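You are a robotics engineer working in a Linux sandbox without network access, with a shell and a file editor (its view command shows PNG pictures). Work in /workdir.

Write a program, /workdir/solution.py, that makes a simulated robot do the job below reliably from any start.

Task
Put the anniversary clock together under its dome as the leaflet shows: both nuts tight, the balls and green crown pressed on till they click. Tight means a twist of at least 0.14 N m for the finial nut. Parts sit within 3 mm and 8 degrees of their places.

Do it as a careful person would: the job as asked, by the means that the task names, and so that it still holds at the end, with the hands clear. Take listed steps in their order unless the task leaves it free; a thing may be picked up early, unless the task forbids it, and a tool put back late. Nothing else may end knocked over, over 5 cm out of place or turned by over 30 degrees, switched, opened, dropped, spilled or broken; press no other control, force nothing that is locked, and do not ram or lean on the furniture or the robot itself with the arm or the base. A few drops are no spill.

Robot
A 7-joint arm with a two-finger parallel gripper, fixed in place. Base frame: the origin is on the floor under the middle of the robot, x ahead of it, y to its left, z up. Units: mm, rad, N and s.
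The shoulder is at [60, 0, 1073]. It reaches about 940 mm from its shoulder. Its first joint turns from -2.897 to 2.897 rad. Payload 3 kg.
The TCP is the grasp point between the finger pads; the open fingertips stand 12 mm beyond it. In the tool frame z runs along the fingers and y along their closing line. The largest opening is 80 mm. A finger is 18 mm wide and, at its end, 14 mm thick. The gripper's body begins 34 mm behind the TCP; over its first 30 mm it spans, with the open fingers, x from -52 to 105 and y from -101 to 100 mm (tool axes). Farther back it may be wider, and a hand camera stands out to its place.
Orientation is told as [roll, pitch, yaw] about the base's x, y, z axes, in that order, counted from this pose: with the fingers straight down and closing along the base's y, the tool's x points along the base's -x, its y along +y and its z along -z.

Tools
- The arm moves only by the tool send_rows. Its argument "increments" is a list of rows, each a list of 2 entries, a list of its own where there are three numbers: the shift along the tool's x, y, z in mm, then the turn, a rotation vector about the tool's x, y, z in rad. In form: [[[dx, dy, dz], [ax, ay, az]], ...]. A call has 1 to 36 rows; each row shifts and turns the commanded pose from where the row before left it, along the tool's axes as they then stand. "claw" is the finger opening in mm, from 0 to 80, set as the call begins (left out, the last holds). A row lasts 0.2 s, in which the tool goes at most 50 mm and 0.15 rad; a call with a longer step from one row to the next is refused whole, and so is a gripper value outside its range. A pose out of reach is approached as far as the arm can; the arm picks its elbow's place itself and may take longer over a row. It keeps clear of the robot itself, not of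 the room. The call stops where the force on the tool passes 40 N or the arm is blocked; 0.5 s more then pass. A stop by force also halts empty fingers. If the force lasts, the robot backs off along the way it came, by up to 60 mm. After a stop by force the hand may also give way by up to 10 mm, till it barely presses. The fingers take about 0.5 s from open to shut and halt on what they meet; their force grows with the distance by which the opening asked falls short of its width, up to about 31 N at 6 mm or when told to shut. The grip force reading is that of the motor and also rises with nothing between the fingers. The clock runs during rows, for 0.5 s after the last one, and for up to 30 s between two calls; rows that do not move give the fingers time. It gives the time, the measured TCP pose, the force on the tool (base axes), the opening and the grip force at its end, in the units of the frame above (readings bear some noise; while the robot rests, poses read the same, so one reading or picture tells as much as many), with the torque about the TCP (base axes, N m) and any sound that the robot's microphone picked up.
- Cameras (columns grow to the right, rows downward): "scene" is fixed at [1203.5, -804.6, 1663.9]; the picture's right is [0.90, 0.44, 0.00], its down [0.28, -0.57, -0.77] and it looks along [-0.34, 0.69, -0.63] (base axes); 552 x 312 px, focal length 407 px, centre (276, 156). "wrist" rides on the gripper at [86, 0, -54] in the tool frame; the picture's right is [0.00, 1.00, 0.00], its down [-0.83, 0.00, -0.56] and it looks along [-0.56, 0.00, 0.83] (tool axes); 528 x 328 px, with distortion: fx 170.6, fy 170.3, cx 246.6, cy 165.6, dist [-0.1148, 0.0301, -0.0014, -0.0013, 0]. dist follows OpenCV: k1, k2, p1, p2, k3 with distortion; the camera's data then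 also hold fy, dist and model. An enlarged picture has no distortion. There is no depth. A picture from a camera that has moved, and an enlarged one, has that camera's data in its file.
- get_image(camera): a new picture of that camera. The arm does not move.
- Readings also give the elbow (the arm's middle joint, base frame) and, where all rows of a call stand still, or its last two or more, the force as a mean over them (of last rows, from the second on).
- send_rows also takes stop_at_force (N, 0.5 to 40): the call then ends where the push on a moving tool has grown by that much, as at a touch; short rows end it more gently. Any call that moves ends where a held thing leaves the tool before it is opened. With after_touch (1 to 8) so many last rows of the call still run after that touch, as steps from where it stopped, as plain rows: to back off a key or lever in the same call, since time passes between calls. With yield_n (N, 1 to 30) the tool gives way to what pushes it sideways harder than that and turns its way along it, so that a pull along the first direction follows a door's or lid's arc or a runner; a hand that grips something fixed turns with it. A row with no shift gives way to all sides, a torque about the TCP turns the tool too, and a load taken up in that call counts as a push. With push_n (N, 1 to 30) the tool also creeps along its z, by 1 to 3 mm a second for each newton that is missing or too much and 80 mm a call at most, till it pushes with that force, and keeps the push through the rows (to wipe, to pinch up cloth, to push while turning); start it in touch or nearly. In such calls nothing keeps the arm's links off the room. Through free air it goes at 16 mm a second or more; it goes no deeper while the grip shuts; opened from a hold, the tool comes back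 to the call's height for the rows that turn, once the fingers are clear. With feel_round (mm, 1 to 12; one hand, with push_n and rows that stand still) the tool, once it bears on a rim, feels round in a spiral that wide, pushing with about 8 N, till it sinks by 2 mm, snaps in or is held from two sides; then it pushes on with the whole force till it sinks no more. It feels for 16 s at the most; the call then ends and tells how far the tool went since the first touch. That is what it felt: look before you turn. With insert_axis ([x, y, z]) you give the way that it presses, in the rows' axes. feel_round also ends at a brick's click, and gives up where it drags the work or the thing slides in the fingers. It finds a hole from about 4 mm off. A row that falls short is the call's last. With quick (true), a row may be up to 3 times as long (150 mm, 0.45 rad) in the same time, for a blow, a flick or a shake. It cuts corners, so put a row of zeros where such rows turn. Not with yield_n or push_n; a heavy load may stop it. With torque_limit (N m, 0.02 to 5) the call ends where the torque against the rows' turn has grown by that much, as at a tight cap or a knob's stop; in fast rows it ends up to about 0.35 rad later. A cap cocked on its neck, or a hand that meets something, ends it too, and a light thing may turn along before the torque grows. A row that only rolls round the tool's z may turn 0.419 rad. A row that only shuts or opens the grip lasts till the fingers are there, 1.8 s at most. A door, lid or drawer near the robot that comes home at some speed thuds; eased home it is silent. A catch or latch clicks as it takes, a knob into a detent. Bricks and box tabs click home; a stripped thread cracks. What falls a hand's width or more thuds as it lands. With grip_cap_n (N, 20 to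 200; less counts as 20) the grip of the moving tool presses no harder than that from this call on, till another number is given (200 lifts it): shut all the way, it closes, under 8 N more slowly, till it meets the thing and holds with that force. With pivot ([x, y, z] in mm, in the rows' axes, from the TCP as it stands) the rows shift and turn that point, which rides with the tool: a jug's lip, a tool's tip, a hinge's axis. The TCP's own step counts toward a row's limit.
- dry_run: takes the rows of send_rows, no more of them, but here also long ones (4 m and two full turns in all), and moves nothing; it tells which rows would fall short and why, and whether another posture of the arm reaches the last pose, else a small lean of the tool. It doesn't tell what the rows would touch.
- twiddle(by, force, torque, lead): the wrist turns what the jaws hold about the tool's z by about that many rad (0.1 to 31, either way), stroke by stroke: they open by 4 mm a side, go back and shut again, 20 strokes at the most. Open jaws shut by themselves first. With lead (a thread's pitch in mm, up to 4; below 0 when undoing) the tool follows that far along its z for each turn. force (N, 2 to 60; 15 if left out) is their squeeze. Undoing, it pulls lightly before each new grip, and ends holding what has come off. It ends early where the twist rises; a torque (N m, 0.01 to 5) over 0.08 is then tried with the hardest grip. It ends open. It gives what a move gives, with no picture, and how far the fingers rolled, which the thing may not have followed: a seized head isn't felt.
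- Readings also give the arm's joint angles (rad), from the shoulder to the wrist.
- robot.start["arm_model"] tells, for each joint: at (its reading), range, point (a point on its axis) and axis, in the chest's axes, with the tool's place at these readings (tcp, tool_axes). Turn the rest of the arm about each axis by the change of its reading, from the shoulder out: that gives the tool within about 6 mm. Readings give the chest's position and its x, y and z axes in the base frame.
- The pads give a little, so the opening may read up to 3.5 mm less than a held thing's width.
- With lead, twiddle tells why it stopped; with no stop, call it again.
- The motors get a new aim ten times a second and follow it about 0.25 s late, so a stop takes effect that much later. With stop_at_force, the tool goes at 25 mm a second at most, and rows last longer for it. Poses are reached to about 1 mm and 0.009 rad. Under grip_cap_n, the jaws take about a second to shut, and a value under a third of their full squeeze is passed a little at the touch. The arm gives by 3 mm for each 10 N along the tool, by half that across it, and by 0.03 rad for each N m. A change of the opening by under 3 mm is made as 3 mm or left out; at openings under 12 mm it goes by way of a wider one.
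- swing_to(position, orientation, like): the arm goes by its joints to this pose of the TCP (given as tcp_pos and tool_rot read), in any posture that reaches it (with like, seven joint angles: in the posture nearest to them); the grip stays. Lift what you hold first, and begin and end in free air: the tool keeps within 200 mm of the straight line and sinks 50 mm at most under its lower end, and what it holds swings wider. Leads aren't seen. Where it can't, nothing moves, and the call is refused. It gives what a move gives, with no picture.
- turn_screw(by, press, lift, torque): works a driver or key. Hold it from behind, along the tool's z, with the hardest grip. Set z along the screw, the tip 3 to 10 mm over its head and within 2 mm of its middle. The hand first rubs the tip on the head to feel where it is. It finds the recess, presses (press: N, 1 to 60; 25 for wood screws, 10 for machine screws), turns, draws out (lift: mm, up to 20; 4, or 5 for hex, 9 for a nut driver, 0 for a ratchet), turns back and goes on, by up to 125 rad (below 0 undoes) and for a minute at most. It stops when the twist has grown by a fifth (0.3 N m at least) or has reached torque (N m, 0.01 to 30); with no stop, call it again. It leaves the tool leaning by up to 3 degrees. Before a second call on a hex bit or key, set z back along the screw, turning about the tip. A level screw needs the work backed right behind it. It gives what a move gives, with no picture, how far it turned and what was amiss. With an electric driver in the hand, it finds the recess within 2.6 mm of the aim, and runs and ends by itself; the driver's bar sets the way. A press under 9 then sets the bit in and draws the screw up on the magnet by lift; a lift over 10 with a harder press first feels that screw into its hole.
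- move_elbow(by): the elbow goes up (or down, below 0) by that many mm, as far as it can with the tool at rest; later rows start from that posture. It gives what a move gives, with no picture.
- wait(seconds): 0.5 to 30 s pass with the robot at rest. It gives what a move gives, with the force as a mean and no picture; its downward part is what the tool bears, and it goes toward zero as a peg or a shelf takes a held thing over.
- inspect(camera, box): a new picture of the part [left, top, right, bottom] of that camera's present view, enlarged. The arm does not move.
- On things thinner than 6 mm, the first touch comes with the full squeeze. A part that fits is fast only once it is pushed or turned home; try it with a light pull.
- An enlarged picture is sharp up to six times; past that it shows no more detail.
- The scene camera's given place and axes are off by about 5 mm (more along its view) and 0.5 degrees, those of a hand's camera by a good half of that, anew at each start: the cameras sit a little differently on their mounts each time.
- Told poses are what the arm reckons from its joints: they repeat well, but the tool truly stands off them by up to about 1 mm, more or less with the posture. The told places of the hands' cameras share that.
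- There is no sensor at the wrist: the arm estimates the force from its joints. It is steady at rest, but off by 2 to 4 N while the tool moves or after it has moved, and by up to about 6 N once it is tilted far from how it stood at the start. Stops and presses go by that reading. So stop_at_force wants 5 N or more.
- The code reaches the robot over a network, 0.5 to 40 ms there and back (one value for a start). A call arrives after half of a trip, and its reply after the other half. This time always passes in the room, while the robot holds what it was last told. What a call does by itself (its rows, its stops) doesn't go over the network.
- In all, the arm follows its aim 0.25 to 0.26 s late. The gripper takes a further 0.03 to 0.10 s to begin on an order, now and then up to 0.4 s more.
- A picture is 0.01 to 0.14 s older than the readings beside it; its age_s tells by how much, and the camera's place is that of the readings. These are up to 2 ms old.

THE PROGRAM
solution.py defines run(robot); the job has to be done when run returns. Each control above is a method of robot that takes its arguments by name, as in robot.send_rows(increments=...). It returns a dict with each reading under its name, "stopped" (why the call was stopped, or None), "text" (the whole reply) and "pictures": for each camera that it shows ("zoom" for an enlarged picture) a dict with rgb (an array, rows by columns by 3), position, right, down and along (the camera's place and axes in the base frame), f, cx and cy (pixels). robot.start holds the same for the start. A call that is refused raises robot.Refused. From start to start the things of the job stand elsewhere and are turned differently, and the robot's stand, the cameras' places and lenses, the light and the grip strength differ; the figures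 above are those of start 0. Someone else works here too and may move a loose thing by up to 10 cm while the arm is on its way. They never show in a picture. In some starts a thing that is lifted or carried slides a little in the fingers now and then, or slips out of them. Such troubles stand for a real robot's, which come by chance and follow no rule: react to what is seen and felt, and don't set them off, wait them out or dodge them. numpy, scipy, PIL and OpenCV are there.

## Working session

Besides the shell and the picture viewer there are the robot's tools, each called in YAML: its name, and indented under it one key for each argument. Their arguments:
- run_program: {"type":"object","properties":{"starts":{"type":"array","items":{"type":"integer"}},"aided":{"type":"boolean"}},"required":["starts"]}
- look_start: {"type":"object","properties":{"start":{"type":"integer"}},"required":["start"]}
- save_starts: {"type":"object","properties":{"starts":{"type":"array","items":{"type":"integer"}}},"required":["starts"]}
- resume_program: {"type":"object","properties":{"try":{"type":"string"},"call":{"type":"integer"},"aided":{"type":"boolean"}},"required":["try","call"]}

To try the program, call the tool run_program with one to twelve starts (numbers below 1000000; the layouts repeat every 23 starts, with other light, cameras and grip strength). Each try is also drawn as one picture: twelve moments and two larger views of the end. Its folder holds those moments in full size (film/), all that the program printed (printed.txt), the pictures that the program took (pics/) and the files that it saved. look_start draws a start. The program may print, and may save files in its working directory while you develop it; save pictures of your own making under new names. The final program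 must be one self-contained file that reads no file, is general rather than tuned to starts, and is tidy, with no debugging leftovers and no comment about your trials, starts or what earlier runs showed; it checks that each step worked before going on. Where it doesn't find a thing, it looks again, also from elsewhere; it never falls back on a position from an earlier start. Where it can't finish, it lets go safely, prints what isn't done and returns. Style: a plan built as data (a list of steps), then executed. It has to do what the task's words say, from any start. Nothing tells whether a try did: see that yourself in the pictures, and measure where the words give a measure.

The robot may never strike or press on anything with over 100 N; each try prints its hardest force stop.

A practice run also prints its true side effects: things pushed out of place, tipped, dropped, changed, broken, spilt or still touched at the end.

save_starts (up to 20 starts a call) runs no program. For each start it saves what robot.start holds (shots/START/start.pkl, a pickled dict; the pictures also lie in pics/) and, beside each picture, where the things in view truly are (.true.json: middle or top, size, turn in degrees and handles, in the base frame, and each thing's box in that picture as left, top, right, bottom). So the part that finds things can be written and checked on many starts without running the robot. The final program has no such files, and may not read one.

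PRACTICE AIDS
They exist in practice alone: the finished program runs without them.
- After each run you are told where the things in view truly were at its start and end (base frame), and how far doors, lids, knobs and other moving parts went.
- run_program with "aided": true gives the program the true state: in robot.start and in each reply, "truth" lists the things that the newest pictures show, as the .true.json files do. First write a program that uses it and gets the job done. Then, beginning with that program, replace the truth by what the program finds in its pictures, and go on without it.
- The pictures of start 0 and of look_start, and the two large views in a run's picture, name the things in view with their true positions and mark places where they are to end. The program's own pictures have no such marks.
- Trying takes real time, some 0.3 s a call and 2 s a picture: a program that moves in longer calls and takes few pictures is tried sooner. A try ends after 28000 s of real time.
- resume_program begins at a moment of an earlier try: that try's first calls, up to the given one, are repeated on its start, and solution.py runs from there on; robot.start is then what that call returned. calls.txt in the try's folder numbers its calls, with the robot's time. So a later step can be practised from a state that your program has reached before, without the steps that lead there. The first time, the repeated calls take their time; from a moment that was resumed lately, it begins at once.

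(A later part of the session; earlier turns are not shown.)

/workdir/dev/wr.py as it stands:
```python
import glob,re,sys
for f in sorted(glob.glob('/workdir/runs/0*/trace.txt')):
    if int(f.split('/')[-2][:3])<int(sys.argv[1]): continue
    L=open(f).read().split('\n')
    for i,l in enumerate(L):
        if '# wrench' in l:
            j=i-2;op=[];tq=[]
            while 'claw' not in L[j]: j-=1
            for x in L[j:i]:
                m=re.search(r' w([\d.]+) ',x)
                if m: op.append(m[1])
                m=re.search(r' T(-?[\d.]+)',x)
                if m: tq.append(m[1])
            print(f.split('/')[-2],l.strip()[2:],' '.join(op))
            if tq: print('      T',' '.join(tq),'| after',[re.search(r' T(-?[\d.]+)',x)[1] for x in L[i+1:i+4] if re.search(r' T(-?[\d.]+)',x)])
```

run_program:
  starts: [126,127,131,132,134,135]
  aided: true

```text
start 126: the program ran to its end; ended at 1485 s after 857 calls; force stops 0; side effects: none; picture: runs/055_start126/film.png
truly, at the start (base frame, mm): clock base middle [499.0, 504.0, 801.0], turned -59.0 degrees; pendulum middle [288.0, 420.0, 769.0], turned 79.0 degrees; pillar foot middle [72.0, 561.0, 746.0], turned -140.0 degrees; clock pillar middle [187.0, 698.0, 771.0], turned -92.0 degrees; pillar foot middle [412.0, 614.0, 746.0], turned -145.0 degrees; clock pillar middle [27.0, 584.0, 771.0], turned 2.0 degrees; clock platform middle [600.0, 264.0, 747.0], turned -63.0 degrees; clock movement middle [622.0, 370.0, 781.0], turned 77.0 degrees; glass dome middle [711.0, 138.0, 860.0], turned -51.0 degrees; pendulum ball middle [43.0, 630.0, 749.0], turned 145.0 degrees; pendulum ball middle [387.0, 574.0, 749.0], turned 0.0 degrees; pendulum ball middle [146.0,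 450.0, 749.0], turned -17.0 degrees; finial nut middle [385.0, 400.0, 749.0], turned -133.0 degrees; finial nut middle [519.0, 159.0, 749.0], turned -149.0 degrees; clock crown middle [373.0, 443.0, 748.0], turned -112.0 degrees; clock parts board middle [170.0, 608.0, 749.0], turned -45.0 degrees
truly, at the end (base frame, mm): clock base middle [499.0, 503.0, 801.0], turned -59.0 degrees; pendulum middle [499.0, 503.0, 804.0], turned 120.0 degrees; clock pillar middle [473.0, 543.0, 814.0], turned -121.0 degrees; clock pillar middle [524.0, 462.0, 814.0], turned -36.0 degrees; clock platform middle [498.0, 502.0, 852.0], turned -59.0 degrees; clock movement middle [499.0, 502.0, 891.0], turned 121.0 degrees; glass dome middle [498.0, 502.0, 882.0], turned -19.0 degrees; finial nut middle [474.0, 544.0, 865.0], turned 122.0 degrees; finial nut middle [524.0, 462.0, 865.0], turned -98.0 degrees; clock crown middle [498.0, 502.0, 940.0], turned -163.0 degrees; platform rest middle [467.0, 269.0, 749.0], turned -45.0 degrees
[505] trouble (lay the platform on the pillars): the arm was stopped on its way (the held thing left the tool; the commanded pose is now the measured one)
[638] the nut withstood 0.26 N m
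[747] the nut withstood 0.23 N m
calls 857 pics 271 real 2278s cpu 181s mem 509

start 127: the program ran to its end; ended at 1316 s after 726 calls; force stops 0; side effects: none; picture: runs/055_start127/film.png
truly, at the start (base frame, mm): clock base middle [662.0, 215.0, 801.0], turned 34.0 degrees; pendulum middle [545.0, 335.0, 769.0], turned -50.0 degrees; pillar foot middle [365.0, 503.0, 746.0], turned -9.0 degrees; clock pillar middle [535.0, 484.0, 771.0], turned -96.0 degrees; pillar foot middle [588.0, 441.0, 746.0], turned -7.0 degrees; clock pillar middle [845.0, 195.0, 771.0], turned -98.0 degrees; clock platform middle [775.0, 4.0, 759.0], turned -50.0 degrees; clock movement middle [810.0, 277.0, 781.0], turned 49.0 degrees; glass dome middle [967.0, 38.0, 860.0], turned -2.0 degrees; pendulum ball middle [561.0, 535.0, 749.0], turned 101.0 degrees; pendulum ball middle [722.0, 363.0, 749.0], turned 142.0 degrees; pendulum ball middle [387.0, 325.0, 760.0], turned 91.0 degrees; pendulum ball middle [328.0, 306.0, 760.0], turned 100.0 degrees; finial nut middle [613.0, 47.0, 749.0], turned 106.0 degrees; finial nut middle [801.0, -184.0, 749.0], turned 54.0 degrees; clock crown middle [413.0, 440.0, 748.0], turned -5.0 degrees
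truly, at the end (base frame, mm): clock base middle [662.0, 214.0, 801.0], turned 34.0 degrees; pendulum middle [663.0, 214.0, 804.0], turned 34.0 degrees; clock pillar middle [702.0, 241.0, 814.0], turned -125.0 degrees; clock pillar middle [623.0, 188.0, 814.0], turned 56.0 degrees; clock platform middle [663.0, 214.0, 852.0], turned -146.0 degrees; clock movement middle [663.0, 214.0, 891.0], turned 34.0 degrees; glass dome middle [663.0, 214.0, 882.0], turned 122.0 degrees; pendulum ball middle [684.0, 229.0, 789.0], turned 120.0 degrees; pendulum ball middle [648.0, 235.0, 789.0], turned 170.0 degrees; pendulum ball middle [677.0, 192.0, 789.0], turned 0.0 degrees; finial nut middle [622.0, 188.0, 865.0], turned -115.0 degrees; finial nut middle [702.0, 241.0, 865.0], turned -83.0 degrees; clock crown middle [663.0, 214.0, 940.0], turned 125.0 degrees
[542] the nut withstood 0.23 N m
[620] the nut withstood 0.25 N m
calls 726 pics 227 real 2285s cpu 177s mem 448

start 131: the program ran to its end; ended at 1281 s after 1607 calls; force stops 0; side effects: ac nut1 on the floor; picture: runs/055_start131/film.png
truly, at the start (base frame, mm): clock base middle [459.0, 543.0, 801.0], turned -86.0 degrees; pendulum middle [289.0, 642.0, 769.0], turned -61.0 degrees; pillar foot middle [50.0, 659.0, 757.0], turned -133.0 degrees; clock pillar middle [279.0, 513.0, 771.0], turned 100.0 degrees; pillar foot middle [191.0, 740.0, 746.0], turned 49.0 degrees; clock pillar middle [263.0, 779.0, 771.0], turned 30.0 degrees; clock platform middle [605.0, 67.0, 747.0], turned 46.0 degrees; clock movement middle [614.0, 320.0, 781.0], turned -135.0 degrees; glass dome middle [803.0, 314.0, 860.0], turned 89.0 degrees; pendulum ball middle [65.0, 742.0, 749.0],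 turned -166.0 degrees; pendulum ball middle [202.0, 428.0, 749.0], turned -78.0 degrees; pendulum ball middle [168.0, 459.0, 749.0], turned -114.0 degrees; pendulum ball middle [281.0, 728.0, 749.0], turned 30.0 degrees; finial nut middle [668.0, 516.0, 749.0], turned -41.0 degrees; finial nut middle [512.0, 329.0, 749.0], turned 5.0 degrees; clock crown middle [368.0, 742.0, 748.0], turned 114.0 degrees
truly, at the end (base frame, mm): clock base middle [459.0, 543.0, 801.0], turned -86.0 degrees; pendulum middle [459.0, 543.0, 804.0], turned 5.0 degrees; pillar foot middle [462.0, 496.0, 777.0], turned -175.0 degrees; clock pillar middle [462.0, 496.0, 814.0], turned 89.0 degrees; pillar foot middle [455.0, 591.0, 777.0], turned 23.0 degrees; clock pillar middle [455.0, 591.0, 814.0], turned 3.0 degrees; clock platform middle [458.0, 543.0, 852.0], turned 94.0 degrees; clock movement middle [614.0, 320.0, 781.0], turned -135.0 degrees; glass dome middle [803.0, 314.0, 860.0], turned 89.0 degrees; pendulum ball middle [433.0, 541.0, 789.0], turned 94.0 degrees; pendulum ball middle [461.0, 517.0, 789.0], turned 72.0 degrees; pendulum ball middle [457.0, 569.0, 789.0], turned 141.0 degrees; finial nut middle [668.0, 516.0, 749.0], turned -41.0 degrees; clock crown middle [368.0, 742.0, 748.0], turned 114.0 degrees; clock parts board middle [141.0, 613.0, 749.0], turned -42.0 degrees
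[508] trouble (screw nut 1 tight): the arm was stopped on its way (the held thing left the tool; the commanded pose is now the measured one)
[624] trouble (screw nut 1 tight): the nut can't be found
[722] trouble (screw nut 1 tight): the nut can't be found
[820] trouble (screw nut 1 tight): the nut can't be found
[918] trouble (screw nut 1 tight): the nut can't be found
[1016] trouble (screw nut 1 tight): the nut can't be found
[1114] trouble (screw nut 1 tight): the nut can't be found
[1212] trouble (screw nut 1 tight): the nut can't be found
[1310] trouble (screw nut 1 tight): the nut can't be found
[1408] trouble (screw nut 1 tight): the nut can't be found
[1506] trouble (screw nut 1 tight): the nut can't be found
[1604] trouble (screw nut 1 tight): the nut can't be found
[1607] not done: screw nut 1 tight; screw nut 2 tight; stand the movement on the platform; press the crown onto the movement; set the dome over the clock; look the clock over; stand clear
calls 1607 pics 1062 real 1849s cpu 260s mem 564

start 132: the program ran to its end; ended at 1434 s after 821 calls; force stops 0; side effects: none; picture: runs/055_start132/film.png
truly, at the start (base frame, mm): clock base middle [511.0, 550.0, 801.0], turned 160.0 degrees; pendulum middle [376.0, 439.0, 769.0], turned -14.0 degrees; pillar foot middle [247.0, 731.0, 746.0], turned -169.0 degrees; clock pillar middle [274.0, 522.0, 771.0], turned -76.0 degrees; pillar foot middle [218.0, 676.0, 746.0], turned -38.0 degrees; clock pillar middle [180.0, 526.0, 782.0], turned 56.0 degrees; clock platform middle [578.0, 53.0, 747.0], turned -26.0 degrees; clock movement middle [635.0, 459.0, 781.0], turned 43.0 degrees; glass dome middle [734.0, 286.0, 860.0], turned -42.0 degrees; pendulum ball middle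 [135.0, 656.0, 760.0], turned 126.0 degrees; finial nut middle [554.0, 214.0, 749.0], turned -176.0 degrees; finial nut middle [619.0, 140.0, 749.0], turned -104.0 degrees; clock crown middle [145.0, 496.0, 748.0], turned 85.0 degrees
truly, at the end (base frame, mm): clock base middle [508.0, 550.0, 801.0], turned 161.0 degrees; pendulum middle [508.0, 550.0, 804.0], turned 70.0 degrees; clock pillar middle [464.0, 566.0, 814.0], turned -102.0 degrees; clock pillar middle [554.0, 534.0, 814.0], turned 19.0 degrees; clock platform middle [509.0, 550.0, 852.0], turned -20.0 degrees; clock movement middle [508.0, 550.0, 891.0], turned -20.0 degrees; glass dome middle [509.0, 552.0, 882.0], turned -16.0 degrees; finial nut middle [554.0, 534.0, 865.0], turned -121.0 degrees; finial nut middle [463.0, 566.0, 865.0], turned 129.0 degrees; clock crown middle [509.0, 550.0, 940.0], turned -92.0 degrees; platform rest middle [467.0, 269.0, 749.0], turned -45.0 degrees
[599] the nut withstood 0.29 N m
[691] the nut withstood 0.32 N m
calls 821 pics 253 real 2383s cpu 167s mem 501

start 134: the program ran to its end; ended at 2141 s after 1198 calls; force stops 0; side effects: none; picture: runs/055_start134/film.png
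truly, at the start (base frame, mm): clock base middle [474.0, 409.0, 801.0], turned -43.0 degrees; pendulum middle [372.0, 690.0, 769.0], turned -41.0 degrees; pillar foot middle [221.0, 682.0, 746.0], turned -130.0 degrees; clock pillar middle [582.0, 527.0, 771.0], turned -19.0 degrees; pillar foot middle [331.0, 320.0, 746.0], turned 164.0 degrees; clock pillar middle [637.0, 445.0, 771.0], turned -70.0 degrees; clock platform middle [588.0, 203.0, 752.0], turned -135.0 degrees; clock movement middle [440.0, 252.0, 781.0], turned 134.0 degrees; glass dome middle [707.0, 78.0, 860.0], turned -122.0 degrees; pendulum ball middle [400.0, 602.0, 749.0], turned -164.0 degrees; pendulum ball middle [401.0, 514.0, 749.0], turned 121.0 degrees; pendulum ball middle [268.0, 552.0, 749.0], turned -179.0 degrees; pendulum ball middle [532.0, 307.0, 749.0], turned 146.0 degrees; finial nut middle [619.0, 353.0, 749.0], turned 158.0 degrees; finial nut middle [717.0, 420.0, 749.0], turned -80.0 degrees; clock crown middle [114.0, 487.0, 748.0], turned -166.0 degrees
truly, at the end (base frame, mm): clock base middle [472.0, 414.0, 801.0], turned -46.0 degrees; pendulum middle [472.0, 413.0, 804.0], turned 47.0 degrees; clock pillar middle [439.0, 448.0, 814.0], turned -24.0 degrees; clock pillar middle [506.0, 379.0, 814.0], turned -69.0 degrees; clock platform middle [473.0, 413.0, 852.0], turned -46.0 degrees; clock movement middle [472.0, 413.0, 891.0], turned 134.0 degrees; glass dome middle [472.0, 412.0, 882.0], turned -77.0 degrees; pendulum ball middle [453.0, 431.0, 789.0], turned -85.0 degrees; pendulum ball middle [491.0, 395.0, 789.0], turned -127.0 degrees; pendulum ball middle [454.0, 394.0, 789.0], turned 2.0 degrees; pendulum ball middle [490.0, 432.0, 789.0],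 turned -138.0 degrees; finial nut middle [506.0, 379.0, 865.0], turned -118.0 degrees; finial nut middle [439.0, 448.0, 865.0], turned 107.0 degrees; clock crown middle [472.0, 413.0, 940.0], turned -153.0 degrees
[96] trouble (press ball 1 onto the pendulum): the arm was stopped on its way (the held thing left the tool; the commanded pose is now the measured one)
[205] trouble (press ball 2 onto the pendulum): the arm was stopped on its way (the held thing left the tool; the commanded pose is now the measured one)
[427] trouble (press ball 2 onto the pendulum): the ball did not go on
[775] trouble (lay the platform on the pillars): the arm was stopped on its way (the held thing left the tool; the commanded pose is now the measured one)
[922] the nut withstood 0.32 N m
[1004] the nut withstood 0.49 N m
[1065] trouble (stand the movement on the platform): the movement did not go on
calls 1198 pics 388 real 3554s cpu 264s mem 456

start 135: the program ran to its end; ended at 1395 s after 809 calls; force stops 0; side effects: none; picture: runs/055_start135/film.png
truly, at the start (base frame, mm): clock base middle [523.0, 349.0, 801.0], turned 149.0 degrees; pendulum middle [402.0, 244.0, 769.0], turned -10.0 degrees; pillar foot middle [346.0, 554.0, 746.0], turned -42.0 degrees; clock pillar middle [249.0, 639.0, 771.0], turned -93.0 degrees; pillar foot middle [211.0, 607.0, 746.0], turned 76.0 degrees; clock pillar middle [207.0, 408.0, 771.0], turned -84.0 degrees; clock platform middle [766.0, 330.0, 747.0], turned 71.0 degrees; clock movement middle [619.0, 452.0, 781.0], turned -65.0 degrees; glass dome middle [898.0, 180.0, 860.0], turned -16.0 degrees; pendulum ball middle [339.0, 424.0, 760.0], turned -101.0 degrees; pendulum ball middle [292.0, 610.0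, 749.0], turned -11.0 degrees; finial nut middle [778.0, 62.0, 749.0], turned -77.0 degrees; finial nut middle [658.0, 292.0, 749.0], turned -144.0 degrees; clock crown middle [560.0, 502.0, 748.0], turned 7.0 degrees; clock parts board middle [309.0, 459.0, 749.0], turned -49.0 degrees
truly, at the end (base frame, mm): clock base middle [523.0, 349.0, 801.0], turned 150.0 degrees; pendulum middle [523.0, 349.0, 804.0], turned 57.0 degrees; clock pillar middle [564.0, 325.0, 814.0], turned -143.0 degrees; clock pillar middle [481.0, 372.0, 814.0], turned -114.0 degrees; clock platform middle [523.0, 348.0, 852.0], turned 150.0 degrees; clock movement middle [522.0, 348.0, 891.0], turned -30.0 degrees; glass dome middle [524.0, 348.0, 882.0], turned 164.0 degrees; finial nut middle [564.0, 325.0, 865.0], turned -43.0 degrees; finial nut middle [481.0, 373.0, 865.0], turned 53.0 degrees; clock crown middle [522.0, 348.0, 940.0], turned -108.0 degrees; platform rest middle [608.0, 127.0, 749.0], turned -45.0 degrees
[600] the nut withstood 0.31 N m
[688] the nut withstood 0.28 N m
calls 809 pics 276 real 2423s cpu 198s mem 448
```

```bash
cd /workdir
awk '/===== screw nut 1/{f=1} f{print} /^51[0-9] /{if(f)n++} n>2{exit}' runs/055_start131/trace.txt | grep -v "inspect\|get_image" | cut -c1-220; python3 dev/wr.py 55 | cut -c1-170
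```

```text
   # ===== screw nut 1 tight
   # STATE 485
486 swing_to {} -> 757.2 [432.2, 507.6, 986.6] [0.0, -0.002, 0.937] F[1.4, -0.8, -1.4] w47.8 T0.04 []
488 swing_to {} -> 761.6 [498.0, 560.2, 986.2] [0.003, 0.0, -2.725] F[-2.4, -1.6, -2.5] w47.8 T-0.05 []
   # update base 2 True [0.66, 0.71] [458.51, 543.34, 740.54] ERR [-0.5, 0.3, 0.0] tilt 0/0 yaw 94/-86.0
   # move nut 0.7s ('cost', 1.78, 'slide', 0, 'open', 33, 33, 'take z', [-0.0, 0.0, -1.0], 'put z', [-0.07, 1.0, -0.0], 'in tool', [6.4, 0.0, 7.0])
   # move nut 0.9s ('cost', 2.11, 'slide', 0, 'open', 33, 33, 'take z', [-0.0, -0.0, -1.0], 'put z', [0.9, -0.44, -0.0], 'in tool', [-6.4, 0.0, 7.0])
490 swing_to {} -> 766.5 [505.5, 327.3, 853.2] [0.003, 0.0, -3.039] F[1.5, 0.8, -0.4] w47.8 T-0.15 []
491 swing_to {} -> 767.3 [505.4, 327.5, 846.8] [0.003, 0.0, -3.037] F[0.0, -0.3, -0.3] w47.8 T-0.06 []
494 swing_to {} -> 772.4 [514.5, 329.0, 846.9] [-0.002, 0.0, 0.109] F[-1.4, 0.4, 1.0] w47.8 T-0.14 []
   # update nut 2 True [0.62, 0.67] [496.49, 327.26, 749.12] ERR [-0.6, -0.4, 0.1] tilt 90/90 yaw 5/5.0
   # update rest 2 True [0.75, 0.76] [466.58, 268.62, 739.82] 
   # update movement 1 True [0.49] [612.87, 319.71, 739.79] ERR [-1.5, 0.1, -0.1] tilt 0/0 yaw -140/-135.0
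   # move nut 0.6s ('cost', 1.62, 'slide', 0, 'open', 33, 33, 'take z', [-0.0, -0.0, -1.0], 'put z', [-0.07, 1.0, -0.0], 'in tool', [6.4, 0.0, 7.0])
498 send_rows {'increments': 2, 'claw': 33.0} -> 775.4 [514.5, 328.8, 846.9] [-0.002, 0.0, 0.11] F[-1.4, 0.4, 0.9] w32.8 T-0.14 []
499 swing_to {} -> 776.2 [502.9, 327.4, 826.1] [-0.002, 0.0, 0.091] F[-0.6, 0.2, 0.7] w32.8 T-0.07 []
   # update nut 1 True [0.73] [495.93, 327.66, 749.09] ERR [-1.1, 0.0, 0.1] tilt 90/90 yaw 5/5.0
   # update rest 1 True [0.78] [466.38, 268.98, 739.62] 
   # update movement 1 True [0.68] [612.73, 320.2, 739.85] ERR [-1.6, 0.6, -0.0] tilt 0/0 yaw -135/-135.0
503 send_rows {'increments': 3} -> 778.1 [501.9, 327.7, 780.8] [-0.002, 0.0, 0.093] F[-1.1, 0.4, 0.2] w32.8 T-0.03 []
504 send_rows {'increments': 9, 'stop_at_force': 8.0} -> 780.4 [503.0, 328.3, 756.3] [-0.002, 0.0, 0.093] F[-2.3, -0.5, 1.9] w32.8 T0.08 []
505 send_rows {'increments': 2, 'claw': 0.0} -> 781.6 [503.0, 328.4, 756.3] [-0.002, 0.0, 0.093] F[-2.1, -0.3, 1.9] w17.7 T0.08 []
506 send_rows {'increments': 5} -> 783.1 [502.2, 327.9, 806.3] [-0.002, 0.0, 0.093] F[-1.1, 1.0, -3.7] w17.7 T-0.08 []
   # held nut [0.62] in tool [6.55, 0.08, 8.11] [-1.0, -0.0, -0.02] ERR [-0.2, -0.2, -0.3] tilt 89/90 yaw 2/-59.0
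   # move nut 0.2s ('cost', 1.33, 'slide', 0, 'open', 19.0, 33, 'take z', [0.0, -0.0, -1.0], 'put z', [-0.32, 0.95, -0.02], 'in tool', [6.6, 0.1, 8.1])
508 swing_to {} -> 785.2 [502.4, 327.4, 950.1] [0.002, -0.007, 0.093] F[-1.7, -0.5, -1.2] w0.0 T-0.1 ['heard: thud', 'stopped: the held thing left the tool; the commanded pose is now the measured one']
   # PRINT trouble (screw nut 1 tight): the arm was stopped on its way (the held thing left the tool; the commanded pose is now the measured one)
   # STATE 508
509 send_rows {'increments': 2, 'claw': 80.0} -> 786.5 [502.4, 327.4, 950.1] [0.002, -0.007, 0.093] F[-1.6, -0.5, -1.2] w80.0 T-0.1 ['heard: thud, thud, thud, thud']
510 swing_to {} -> 788.4 [396.3, 406.4, 1130.1] [-0.003, 0.298, 0.876] F[0.2, -0.1, -2.6] w80.0 T-0.06 []
055_start126 wrench 0.26 nutyaw 118.0 baseyaw -59.0 33.2 33.2
      T 0.07 0.15 | after []
055_start126 wrench 0.14 nutyaw -97.0 baseyaw -59.0 32.9 32.9
      T 0.07 0.05 | after ['0.04', '0.04']
055_start126 wrench 0.23 nutyaw -98.0 baseyaw -59.0 32.9 32.9
      T 0.06 -0.03 | after []
055_start127 wrench 0.23 nutyaw -115.0 baseyaw 34.0 33.3 33.3
      T -0.14 -0.15 | after []
055_start127 wrench 0.25 nutyaw -83.0 baseyaw 34.0 32.5 32.5
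      T -0.06 -0.09 | after []
055_start132 wrench 0.29 nutyaw 129.0 baseyaw 161.0 32.9 32.9
      T 0.0 -0.07 | after []
055_start132 wrench 0.32 nutyaw -121.0 baseyaw 161.0 33.3 33.3
      T -0.06 -0.01 | after []
055_start134 wrench 0.32 nutyaw -118.0 baseyaw -44.0 33.2 33.2
      T -0.08 -0.08 | after []
055_start134 wrench 0.49 nutyaw 107.0 baseyaw -46.0 33.2 33.2
      T -0.31 -0.18 | after []
055_start135 wrench 0.17 nutyaw 53.0 baseyaw 150.0 33.3 33.3
      T 0.18 0.11 | after ['0.15', '0.09']
055_start135 wrench 0.31 nutyaw 53.0 baseyaw 150.0 32.4 32.4
      T 0.09 -0.02 | after []
055_start135 wrench 0.28 nutyaw -43.0 baseyaw 150.0 33.3 33.3
      T 0.14 0.05 | after []
```

```bash
cd /workdir; cat dev/slips.py; python3 dev/slips.py 39 | cut -c1-200 | tail -70
```

```text
import glob,re,sys,collections
for f in sorted(glob.glob('/workdir/runs/0*/trace.txt')):
    if int(f.split('/')[-2][:3])<int(sys.argv[1]): continue
    L=open(f).read().split('\n');last=None;takes=0;out=[];z0=None;nuts=[]
    for i,l in enumerate(L):
        if '# move' in l and 'None' not in l: mv=l
        if "'claw': 0.0" in l and 'send_rows' in l:
            m=re.search(r'-> ([\d.]+) \[(.*?)\]',l);t0=float(m[1]);z0=eval(m[2])[2];takes+=1
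            last=globals().get('mv','')
            if 'move nut' in last and 'w0.0' not in l: nuts.append(last.split("'in tool', ")[-1][:-1])
        if 'left the tool' in l and not l.startswith('   #'):
            m=re.search(r'-> ([\d.]+) \[(.*?)\]',l)
            out.append(f"   {l.split()[0]} {l.split()[1]} dt {float(m[1])-t0:.1f} dz {eval(m[2])[2]-z0:.0f} {last.split()[2]} {last.split(chr(39)+'take z'+chr(39))[-1][:22]} {last.split(chr(39)+'in tool')[-1]}")
    print(f.split('/')[-2],takes,sorted(set(nuts)));print('\n'.join(out)) if out else 0
   490 swing_to dt 3.0 dz 102 platform , [-0.02, 0.06, -1.0], ', [0.0, 0.0, 14.5])
   542 send_rows dt 20.1 dz 117 platform , [-0.03, 0.05, -1.0], ', [0.0, 0.0, 20.5])
043_start38 41 ['[-6.4, 0.0, 7.0]', '[-7.2, 0.2, 8.0]', '[5.2, 0.3, 11.6]', '[5.5, 0.0, 10.7]']
   464 send_rows dt 1.4 dz 50 ball , [-0.17, 0.04, -0.98] ', [-1.4, 0.0, 15.7])
   729 swing_to dt 2.4 dz 50 ball , [-0.17, -0.04, -0.98 ', [-1.4, -0.0, 15.7])
   1682 send_rows dt 1.5 dz 50 foot , [0.35, 0.35, -0.87], ', [-3.7, 0.0, 15.5])
043_start41 26 ['[-6.2, -0.4, 6.3]', '[-6.4, 0.0, 7.0]', '[-7.2, 0.0, 7.5]', '[6.4, 0.0, 7.0]']
044_start25 26 ['[-6.4, 0.0, 7.0]', '[-6.7, -0.1, 7.1]', '[6.4, 0.0, 7.0]', '[6.5, -0.0, 7.2]']
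044_start26 36 ['[-6.0, -0.0, 6.7]', '[-6.3, -0.1, 7.0]', '[-6.4, 0.0, 7.0]']
   303 send_rows dt 1.4 dz 50 ball , [-0.17, 0.0, -0.98], ', [1.4, -0.0, 15.7])
044_start27 24 ['[-5.4, -0.1, 7.9]', '[-6.0, -0.1, 8.0]', '[-6.2, 0.0, 9.2]', '[-6.4, 0.0, 7.0]', '[0.4, -14.8, 8.0]']
044_start33 25 ['[-5.8, -0.0, 9.3]', '[-5.9, -0.1, 6.9]', '[-6.2, 0.0, 9.2]', '[-6.4, 0.0, 7.0]']
   456 send_rows dt 1.4 dz 50 pillar , [0.0, 0.0, -1.0], 'p ', [0.0, 0.0, 56.5])
   647 swing_to dt 3.1 dz 85 nut , [-0.16, -0.21, -0.97 ', [-6.2, 0.0, 9.2])
044_start44 28 ['[-17.3, 0.4, 18.0]', '[-5.1, -0.2, 9.0]', '[-6.2, 0.0, 9.2]', '[-6.4, 0.0, 7.0]', '[-6.5, -0.2, 7.6]']
   210 swing_to dt 4.4 dz 149 ball , [-0.12, 0.12, -0.98] ', [-1.4, -0.0, 15.7])
   547 swing_to dt 5.9 dz 164 foot , [0.0, 0.0, -1.0], 'p ', [0.0, 0.0, 15.5])
   684 swing_to dt 6.1 dz 167 platform , [0.0, 0.0, -1.0], 'p ', [0.0, 0.0, 14.5])
044_start45 20 []
   1018 swing_to dt 53.0 dz 112 foot , [0.0, 0.0, -1.0], 'p ', [0.0, 0.0, 15.5])
046_start45 23 ['[-4.9, -0.0, 8.6]', '[-6.2, 0.0, 9.2]', '[-6.4, 0.0, 7.0]', '[-7.2, -0.0, 6.6]']
046_start71 26 ['[-6.4, 0.0, 7.0]', '[-6.5, -0.0, 6.7]', '[6.4, -0.0, 7.1]', '[6.4, 0.0, 7.0]']
046_start72 23 ['[-5.1, 0.0, 5.7]', '[-6.0, 0.0, 7.1]', '[-6.4, 0.0, 7.0]']
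046_start73 28 ['[-5.3, 0.1, 8.4]', '[-6.2, 0.0, 9.2]', '[0.4, -14.8, 8.0]', '[5.5, 0.1, 7.8]', '[6.4, 0.0, 7.0]']
   513 send_rows dt 1.4 dz 49 pillar , [0.0, 0.0, -1.0], 'p ', [0.0, 0.0, 56.5])
046_start76 35 ['[-5.8, -0.0, 7.1]', '[-6.4, 0.0, 7.0]', '[5.5, 0.0, 10.7]', '[5.9, -0.0, 11.4]']
046_start79 22 ['[-4.6, 0.0, 8.2]', '[-5.2, -0.0, 7.0]', '[-6.2, 0.0, 9.2]', '[-6.4, 0.0, 7.0]']
047_start69 28 ['[-5.8, -0.0, 7.6]', '[-6.4, 0.0, 7.0]', '[0.7, -14.5, 8.0]', '[6.4, 0.0, 7.0]']
   70 swing_to dt 6.3 dz 101 nut , [0.0, -0.0, -1.0], ' ', [0.7, -14.5, 8.0])
047_start70 27 ['[-0.1, 15.0, 8.0]', '[-20.0, 0.8, 5.0]', '[-6.4, 0.0, 7.0]', '[-7.0, -0.0, 8.0]', '[6.0, -0.1, 8.0]', '[6.4, 0.0, 7.0]']
   485 send_rows dt 1.2 dz 41 pillar , [-0.22, -0.13, -0.97 ', [-13.7, 0.0, 54.7])
047_start74 31 ['[-5.6, 0.1, 7.1]', '[-6.1, 0.1, 6.3]', '[-6.4, 0.0, 7.0]']
   223 send_rows dt 1.4 dz 50 ball , [0.26, 0.0, -0.97],  ', [2.1, 0.0, 16.0])
047_start75 27 ['[-5.7, -0.1, 7.3]', '[-6.4, 0.0, 7.0]', '[0.4, 14.6, 8.2]', '[6.1, -0.1, 7.3]', '[6.4, 0.0, 7.0]']
   214 swing_to dt 3.5 dz 80 ball , [0.09, 0.15, -0.98], ', [-1.4, -0.0, 15.7])
   254 send_rows dt 1.5 dz 49 ball , [0.12, 0.12, -0.98], ', [1.4, -0.0, 15.7])
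   741 swing_to dt 5.2 dz 261 platform , [0.0, 0.0, -1.0], 'p ', [0.0, 0.0, 14.5])
047_start77 23 ['[-5.5, 0.0, 7.2]', '[-6.2, 0.0, 6.9]', '[-6.4, 0.0, 7.0]']
047_start78 23 ['[-6.1, -0.2, 7.4]', '[-6.4, 0.0, 7.0]', '[-6.5, -0.2, 7.0]']
049_start82 27 ['[-6.0, 0.1, 7.3]', '[-6.1, 0.8, 6.4]', '[-6.4, 0.0, 7.0]', '[6.1, 0.1, 7.0]', '[6.4, 0.0, 7.0]']
049_start83 25 ['[-5.8, -0.1, 6.3]', '[-6.4, 0.0, 7.0]', '[-7.0, -0.1, 6.0]']
049_start84 34 ['[-6.4, 0.0, 7.0]', '[-6.8, -0.2, 7.5]', '[5.5, 0.0, 10.7]', '[6.0, -0.1, 11.1]']
   1029 send_rows dt 1.3 dz 40 foot , [0.35, 0.35, -0.87], ', [-3.7, 0.0, 15.5])
049_start87 27 ['[-6.2, -0.4, 6.3]', '[-6.4, 0.0, 7.0]', '[-6.8, 0.1, 8.2]', '[6.4, 0.0, 7.0]']
049_start90 16 ['[-6.2, 0.0, 9.2]']
   507 send_rows dt 1.4 dz 49 nut , [0.18, 0.19, -0.97], ', [-6.2, 0.0, 9.2])
049_start91 28 ['[-5.9, 0.0, 6.7]', '[-6.4, 0.0, 7.0]', '[5.8, -0.0, 9.4]', '[6.2, 0.0, 9.2]']
   278 swing_to dt 5.9 dz 128 ball , [-0.12, -0.12, -0.98 ', [1.4, -0.0, 15.7])
050_start102 24 ['[-4.3, -0.1, 8.8]', '[-6.2, 0.0, 9.2]', '[-6.4, 0.0, 7.0]', '[-6.6, -0.1, 7.5]']
   682 swing_to dt 3.0 dz 148 movement , [0.41, 0.29, -0.87], ', [-27.0, 0.0, 50.3])
050_start113 25 ['[-17.3, 0.5, 18.0]', '[-5.7, 0.0, 8.3]', '[-6.2, 0.0, 9.2]', '[-6.4, 0.0, 7.0]', '[-7.2, -0.0, 8.3]']
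050_start92 29 ['[-6.3, 0.1, 7.4]', '[-6.4, 0.0, 7.0]', '[0.7, -14.5, 8.0]', '[6.4, 0.0, 7.0]']
050_start93 27 ['[-0.0, 15.0, 8.0]', '[-20.0, 0.8, 5.0]', '[-6.4, 0.0, 7.0]', '[-6.5, 0.2, 7.0]', '[-6.8, 0.2, 7.5]']
050_start96 28 ['[-5.4, -0.0, 8.7]', '[-6.2, 0.0, 9.2]', '[-6.3, 0.0, 7.9]', '[-6.4, 0.0, 7.0]', '[0.4, -14.8, 8.0]']
050_start99 29 ['[-6.2, -0.0, 7.2]', '[-6.4, 0.0, 7.0]', '[4.5, 0.0, 12.0]', '[4.6, 0.0, 13.1]', '[6.4, 0.0, 7.0]']
   64 send_rows dt 10.7 dz 8 movement , [0.25, -0.07, -0.97] ', [21.1, -0.0, 86.9])
053_start102 1 []
054_start5 4 []
054_start8 0 []
055_start126 27 ['[-6.0, -0.1, 7.8]', '[-6.4, 0.0, 7.0]', '[-6.5, -0.1, 7.2]']
   505 swing_to dt 3.7 dz 124 platform , [0.0, 0.0, -1.0], 'p ', [0.0, 0.0, 14.5])
055_start127 24 ['[-6.4, 0.0, 7.0]', '[-6.6, 0.1, 7.7]', '[6.1, -0.0, 9.1]', '[6.2, 0.0, 9.2]']
055_start131 16 ['[6.4, 0.0, 7.0]']
   508 swing_to dt 3.6 dz 194 nut , [-0.0, -0.0, -1.0],  ', [6.4, 0.0, 7.0])
055_start132 26 ['[-6.2, 0.0, 9.2]', '[-6.4, -0.2, 7.4]', '[-6.4, 0.0, 7.0]', '[-6.6, -0.2, 9.2]']
055_start134 31 ['[-6.2, 0.0, 9.1]', '[-6.2, 0.0, 9.2]', '[6.4, 0.0, 7.0]', '[7.0, 0.0, 7.3]']
   96 swing_to dt 2.3 dz 50 ball , [-0.09, -0.15, -0.98 ', [1.4, 0.0, 15.7])
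   205 swing_to dt 22.7 dz 140 ball , [0.12, 0.12, -0.98], ', [-1.4, 0.0, 15.7])
   775 swing_to dt 3.5 dz 128 platform , [0.07, 0.04, -1.0],  ', [0.0, 0.0, 20.5])
055_start135 25 ['[-5.0, -0.2, 11.2]', '[-5.5, -0.2, 6.3]', '[-5.5, 0.0, 10.7]', '[-6.4, 0.0, 7.0]']
```

```bash
cd /workdir; awk '/===== stand the movement/{f=1} f{print} /done: stand the movement/{exit}' runs/055_start134/trace.txt | grep -v "inspect\|get_image\|swing_to" | cut -c1-200 | head -90
```

```text
   # ===== stand the movement on the platform
   # STATE 1004
   # update base 2 True [0.68, 0.74] [472.11, 413.73, 739.19] ERR [0.1, -0.3, -1.3] tilt 0/0 yaw 134/-46.0
   # update movement 2 True [0.83, 0.71] [439.55, 251.85, 739.69] ERR [-0.1, 0.2, -0.2] tilt 0/0 yaw 134/134.0
   # move movement 0.1s ('cost', 0.06, 'slide', 0, 'open', 47, 47, 'take z', [0.0, 0.0, -1.0], 'put z', [0.0, 0.0, -1.0], 'in tool', [0.0, 0.0, 57.5])
1013 send_rows {'increments': 2, 'claw': 47.0} -> 1764.2 [429.6, 244.1, 911.2] [0.0, 0.002, 0.586] F[1.2, 1.9, 1.0] w47.2 T-0.09 []
   # update movement 1 True [0.71] [439.6, 251.52, 739.71] ERR [-0.0, -0.1, -0.2] tilt 0/0 yaw 133/134.0
1016 send_rows {'increments': 3} -> 1768.7 [439.5, 251.4, 822.2] [0.002, -0.002, 2.328] F[1.0, 0.9, 1.6] w47.2 T-0.1 []
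1017 send_rows {'increments': 9, 'stop_at_force': 8.0} -> 1771.0 [439.4, 251.1, 797.3] [0.002, -0.002, 2.328] F[-0.2, 2.4, 0.8] w47.2 T0.12 []
1018 send_rows {'increments': 2, 'claw': 0.0} -> 1772.1 [439.5, 251.2, 797.3] [0.002, -0.002, 2.328] F[0.2, 2.5, 0.7] w32.9 T0.1 []
1019 send_rows {'increments': 5} -> 1773.6 [439.1, 251.6, 847.1] [0.0, 0.0, 2.328] F[-0.7, 2.2, -2.7] w32.9 T-0.16 []
   # held movement [0.17] in tool [-0.05, -0.11, 57.59] [-0.0, 0.0, -1.0] ERR [1.2, 0.8, 18.7] tilt 0/1 yaw 133/133.0
   # move movement 0.0s ('cost', 0.05, 'slide', 0, 'open', 32.8, 47, 'take z', [0.0, 0.0, -1.0], 'put z', [-0.0, 0.0, -1.0], 'in tool', [-0.1, -0.1, 57.6])
   # held movement [0.07] in tool [-0.05, -0.11, 57.59] [-0.0, 0.0, -1.0] ERR [1.2, 0.7, 18.7] tilt 0/2 yaw 134/134.0
   # update base 1 True [0.68] [472.02, 413.35, 739.12] ERR [0.0, -0.7, -1.4] tilt 0/0 yaw 134/-46.0
1026 send_rows {'increments': 4, 'stop_at_force': 8.0} -> 1782.3 [472.5, 412.9, 926.6] [-0.005, -0.005, 2.342] F[0.5, 0.7, 0.6] w32.9 T-0.08 ["stopped in row 4: the force on the tool changed by as muc
   # lower -> 20.29 ERR [0.8, 0.5, 19.1] tilt 0/0 yaw 134/134.0
1027 send_rows {'increments': 27, 'stop_at_force': 8.0} -> 1784.3 [472.5, 412.7, 926.5] [-0.009, -0.007, 2.342] F[-0.2, 1.2, 0.4] w32.9 T-0.12 ["stopped in row 7: the force on the tool changed by as m
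1028 send_rows {'increments': 5, 'push_n': 8, 'feel_round': 4, 'insert_axis': [0.01, 0.01, 1.0]} -> 1801.4 [473.1, 416.5, 925.3] [0.009, -0.005, 2.344] F[-3.9, -1.7, 5.9] w32.9 T-0.12 ['the tool went 
   # insert -> False movement [0.97, 3.27, 18.99]
1029 send_rows {'increments': 4} -> 1802.9 [474.0, 412.8, 948.4] [-0.007, 0.002, 2.344] F[-0.2, 2.5, -1.0] w32.9 T-0.12 []
   # held movement [0.09] in tool [-0.05, -0.11, 57.59] [-0.0, 0.0, -1.0] ERR [0.1, 1.3, 16.4] tilt 1/2 yaw 134/134.0
   # update base 1 True [0.66] [471.78, 413.46, 739.17] ERR [-0.2, -0.5, -1.3] tilt 0/0 yaw 134/-46.0
1032 send_rows {'increments': 4, 'stop_at_force': 8.0} -> 1805.4 [474.4, 413.0, 933.9] [-0.005, 0.002, 2.344] F[-0.8, 0.6, -0.6] w32.9 T-0.05 ["stopped in row 4: the force on the tool changed by as mu
   # lower -> 27.53 ERR [-0.2, 1.5, 16.4] tilt 0/2 yaw 134/134.0
1033 send_rows {'increments': 36, 'stop_at_force': 8.0} -> 1809.8 [473.7, 412.8, 924.2] [-0.005, 0.0, 2.344] F[-0.5, 1.5, -1.6] w32.9 T0.01 ["stopped in row 19: the force on the tool changed by as muc
1034 send_rows {'increments': 5, 'push_n': 8, 'feel_round': 4, 'insert_axis': [0.0, 0.0, 1.0]} -> 1826.9 [473.2, 408.7, 923.1] [-0.025, 0.003, 2.34] F[2.5, 6.3, 6.8] w32.9 T0.03 ['the tool went since 
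   # insert -> False movement [1.3, -4.64, 16.73]
1035 send_rows {'increments': 4} -> 1828.2 [470.9, 411.0, 946.9] [0.016, -0.009, 2.34] F[0.1, 2.5, -1.9] w32.9 T-0.18 []
   # held movement [0.39] in tool [-23.33, -0.07, 63.11] [0.46, 0.0, -0.89] ERR [-2.8, 1.5, 4.4] tilt 28/3 yaw 133/134.0
   # update base 1 True [0.65] [471.74, 413.43, 739.16] ERR [-0.3, -0.6, -1.3] tilt 0/0 yaw 134/-46.0
1038 send_rows {'increments': 20, 'stop_at_force': 8.0} -> 1832.6 [468.4, 415.4, 934.3] [0.018, 0.297, 2.34] F[0.8, 0.5, 0.6] w32.9 T-0.1 ["stopped in row 14: the force on the tool changed by as much 
   # lower -> 18.74 ERR [-2.3, 2.9, 3.6] tilt 10/14 yaw 133/134.0
1039 send_rows {'increments': 25, 'stop_at_force': 8.0} -> 1835.5 [469.1, 414.6, 929.4] [0.023, 0.304, 2.343] F[-0.4, 1.2, 1.8] w32.9 T-0.06 ["stopped in row 12: the force on the tool changed by as mu
1040 send_rows {'increments': 5, 'push_n': 8, 'feel_round': 4, 'insert_axis': [-0.3, -0.02, 0.95]} -> 1852.4 [471.3, 417.2, 927.9] [0.018, 0.295, 2.333] F[-4.1, 4.1, 7.5] w32.9 T-0.14 ['the tool went 
   # insert -> False movement [3.54, -2.13, 12.34]
1041 send_rows {'increments': 8} -> 1854.5 [468.9, 416.4, 955.1] [0.009, 0.478, 2.346] F[-0.2, 2.0, -1.2] w32.9 T-0.19 []
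   # held movement [0.42] in tool [-17.36, 0.14, 67.89] [0.37, 0.0, -0.93] ERR [0.0, -0.2, -0.2] tilt 5/23 yaw 134/134.0
   # update base 1 True [0.76] [472.47, 413.03, 739.23] ERR [0.5, -1.0, -1.3] tilt 0/0 yaw 134/-46.0
1044 send_rows {'increments': 4, 'stop_at_force': 8.0} -> 1856.9 [465.9, 416.6, 927.6] [0.005, 0.388, 2.342] F[1.2, 0.8, -1.2] w32.9 T-0.1 []
1045 send_rows {'increments': 2, 'stop_at_force': 8.0} -> 1857.8 [465.6, 418.1, 929.0] [0.007, 0.394, 2.34] F[1.5, -0.6, -1.0] w32.9 T-0.11 []
1046 send_rows {'increments': 12, 'stop_at_force': 6.0} -> 1860.0 [465.2, 418.8, 926.4] [0.007, 0.396, 2.342] F[0.4, 1.3, 1.8] w32.9 T-0.15 ["stopped in row 8: the force on the tool changed by as much
   # lower -> 8.1 ERR [-0.1, -0.0, -0.8] tilt 1/20 yaw 134/134.0
1047 send_rows {'increments': 12, 'stop_at_force': 8.0} -> 1862.0 [465.0, 419.0, 926.3] [0.007, 0.4, 2.341] F[0.5, 1.6, 1.0] w32.9 T-0.12 ["stopped in row 7: the force on the tool changed by as much a
1048 send_rows {'increments': 5, 'push_n': 8, 'feel_round': 4, 'insert_axis': [-0.39, -0.01, 0.92]} -> 1878.9 [467.7, 415.5, 925.8] [-0.01, 0.386, 2.326] F[0.5, 5.0, 8.4] w32.9 T-0.06 ['the tool went 
   # insert -> False movement [2.92, -4.32, 7.5]
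1049 send_rows {'increments': 5} -> 1880.4 [464.8, 417.1, 958.7] [0.012, 0.388, 2.339] F[-0.5, 2.7, -2.1] w32.9 T-0.17 []
   # held movement [0.25] in tool [-16.31, 0.02, 65.51] [0.37, 0.0, -0.93] ERR [0.0, 0.4, 0.0] tilt 0/19 yaw 133/134.0
   # update base 1 True [0.77] [472.15, 413.38, 739.19] ERR [0.1, -0.6, -1.3] tilt 0/0 yaw 134/-46.0
1052 send_rows {'increments': 5, 'stop_at_force': 8.0} -> 1883.2 [466.2, 418.4, 925.5] [0.019, 0.389, 2.346] F[0.3, -0.1, 0.7] w32.9 T-0.1 []
1053 send_rows {'increments': 2, 'stop_at_force': 8.0} -> 1884.1 [466.3, 419.7, 926.4] [0.019, 0.389, 2.346] F[1.5, -1.4, -0.2] w32.9 T-0.12 []
1054 send_rows {'increments': 12, 'stop_at_force': 6.0} -> 1886.3 [466.0, 421.2, 924.2] [0.017, 0.392, 2.346] F[0.0, 1.4, 1.2] w32.9 T-0.18 ["stopped in row 9: the force on the tool changed by as much
   # lower -> 8.56 ERR [-0.4, 0.2, 0.5] tilt 1/22 yaw 134/134.0
1055 send_rows {'increments': 12, 'stop_at_force': 8.0} -> 1888.2 [466.0, 421.2, 924.2] [0.017, 0.392, 2.346] F[0.7, 1.3, 2.0] w32.9 T-0.15 ["stopped in row 7: the force on the tool changed by as much
1056 send_rows {'increments': 5, 'push_n': 8, 'feel_round': 4, 'insert_axis': [-0.38, -0.02, 0.92]} -> 1905.2 [469.7, 419.1, 924.0] [0.01, 0.384, 2.328] F[-1.2, 6.6, 8.1] w32.9 T-0.16 ['the tool went 
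   # insert -> False movement [3.9, -2.75, 8.36]
1057 send_rows {'increments': 5} -> 1906.7 [466.1, 418.2, 955.5] [0.019, 0.386, 2.351] F[-0.1, 1.4, -1.8] w32.9 T-0.25 []
   # held movement [0.27] in tool [-9.99, -0.16, 64.7] [0.26, 0.01, -0.97] ERR [0.8, 0.2, 1.6] tilt 7/21 yaw 134/135.0
   # update base 1 True [0.79] [472.15, 413.32, 739.31] ERR [0.2, -0.7, -1.2] tilt 0/0 yaw 134/-46.0
1060 send_rows {'increments': 6, 'stop_at_force': 8.0} -> 1909.4 [468.4, 413.0, 924.5] [0.014, 0.272, 2.342] F[1.1, 1.1, 4.0] w32.9 T-0.03 []
1061 send_rows {'increments': 2, 'stop_at_force': 8.0} -> 1910.3 [467.3, 414.0, 924.5] [0.016, 0.274, 2.342] F[2.0, -1.2, 0.8] w32.9 T-0.06 []
1062 send_rows {'increments': 12, 'stop_at_force': 6.0} -> 1912.1 [467.4, 415.4, 923.9] [0.017, 0.277, 2.342] F[-0.2, -0.6, 0.1] w32.9 T-0.09 ["stopped in row 6: the force on the tool changed by as mu
   # lower -> 9.92 ERR [0.6, 0.0, 1.0] tilt 1/17 yaw 134/134.0
1063 send_rows {'increments': 14, 'stop_at_force': 8.0} -> 1914.0 [467.0, 415.3, 923.7] [0.016, 0.272, 2.342] F[0.3, 1.1, 1.0] w32.9 T-0.25 ["stopped in row 7: the force on the tool changed by as much
1064 send_rows {'increments': 5, 'push_n': 8, 'feel_round': 4, 'insert_axis': [-0.27, -0.02, 0.96]} -> 1931.1 [471.2, 414.4, 923.6] [0.005, 0.258, 2.337] F[-1.3, 7.4, 6.8] w32.9 T-0.1 ['the tool went 
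   # insert -> False movement [3.91, -2.68, 9.62]
1065 send_rows {'increments': 5} -> 1932.6 [467.7, 414.2, 953.5] [0.018, 0.267, 2.34] F[-0.5, 2.4, -1.2] w32.9 T-0.06 []
   # PRINT trouble (stand the movement on the platform): the movement did not go on
   # STATE 1065
   # move movement 0.1s ('cost', 0.25, 'slide', 0, 'open', 32.8, 47, 'take z', [0.17, -0.2, -0.96], 'put z', [0.26, -0.0, -0.97], 'in tool', [-10.0, -0.2, 64.7])
   # held movement [0.42] in tool [-5.93, 0.07, 64.36] [0.18, 0.0, -0.98] ERR [-0.4, 0.4, 1.3] tilt 5/17 yaw 180/-180.0
1071 send_rows {'increments': 5, 'stop_at_force': 8.0} -> 1942.2 [54.4, 699.7, 811.1] [0.002, 0.178, -3.134] F[-1.1, 0.7, -0.8] w32.9 T-0.05 []
1072 send_rows {'increments': 1, 'stop_at_force': 8.0} -> 1942.9 [54.5, 699.6, 811.5] [0.002, 0.18, -3.133] F[-1.0, 0.7, -0.9] w32.9 T-0.05 []
1073 send_rows {'increments': 12, 'stop_at_force': 6.0} -> 1945.2 [54.7, 699.2, 809.3] [-0.002, 0.178, -3.135] F[-0.3, 0.7, -1.5] w32.9 T-0.1 ["stopped in row 9: the force on the tool changed by as mu
   # lower -> 5.93 ERR [0.2, 0.6, 1.0] tilt 0/12 yaw -180/-180.0
1074 send_rows {'increments': 2, 'claw': 47.0} -> 1946.3 [54.7, 699.2, 809.3] [-0.002, 0.178, -3.135] F[-0.4, 0.7, 0.5] w46.9 T-0.1 []
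1075 send_rows {'increments': 6} -> 1948.0 [42.1, 699.4, 878.4] [0.005, 0.178, -3.133] F[-0.1, 1.8, 0.0] w46.9 T-0.24 []
   # update base 2 True [0.69, 0.74] [472.02, 413.35, 738.97] ERR [0.0, -0.6, -1.5] tilt 0/0 yaw 134/-46.0
   # update movement 2 True [0.83, 0.75] [73.38, 699.27, 739.13] ERR [-0.6, -0.2, -0.8] tilt 0/0 yaw -180/-180.0
   # move movement 0.1s ('cost', 0.07, 'slide', 0, 'open', 47, 47, 'take z', [0.0, 0.0, -1.0], 'put z', [0.0, 0.0, -1.0], 'in tool', [0.0, 0.0, 57.5])
1086 send_rows {'increments': 2, 'claw': 47.0} -> 1976.1 [60.0, 686.2, 910.3] [-0.002, -0.003, 1.569] F[-0.5, 1.8, 1.2] w46.9 T-0.04 []
   # update movement 1 True [0.73] [73.54, 699.14, 739.37] ERR [-0.5, -0.4, -0.5] tilt 0/0 yaw -180/-180.0
1089 send_rows {'increments': 3} -> 1980.2 [73.8, 699.7, 821.9] [-0.003, 0.002, 0.003] F[-0.2, 2.6, 1.2] w46.9 T-0.01 []
1090 send_rows {'increments': 9, 'stop_at_force': 8.0} -> 1982.5 [73.7, 698.7, 797.4] [-0.003, 0.002, 0.003] F[-1.2, 1.6, 0.7] w46.9 T0.0 []
1091 send_rows {'increments': 2, 'claw': 0.0} -> 1983.6 [73.7, 698.7, 797.6] [-0.002, 0.0, 0.003] F[-0.2, 1.8, 2.2] w32.9 T0.01 []
1092 send_rows {'increments': 5} -> 1985.1 [73.7, 698.3, 846.7] [-0.003, 0.002, 0.003] F[-1.0, 1.9, -1.4] w32.9 T-0.05 []
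   # held movement [0.76] in tool [0.07, 0.14, 57.8] [0.0, -0.01, -1.0] ERR [-0.7, 0.8, -1.2] tilt 0/0 yaw -180/-180.0
   # move movement 0.0s ('cost', 0.08, 'slide', 0, 'open', 32.8, 47, 'take z', [-0.0, -0.0, -1.0], 'put z', [-0.01, -0.0, -1.0], 'in tool', [0.1, 0.1, 57.8])
   # held movement [0.66] in tool [0.3, 0.14, 57.78] [-0.0, -0.01, -1.0] ERR [-0.6, 0.6, -0.9] tilt 0/0 yaw 134/134.0
   # update base 1 True [0.72] [471.94, 413.85, 739.58] ERR [-0.1, -0.2, -0.9] tilt 0/0 yaw 134/-46.0
```

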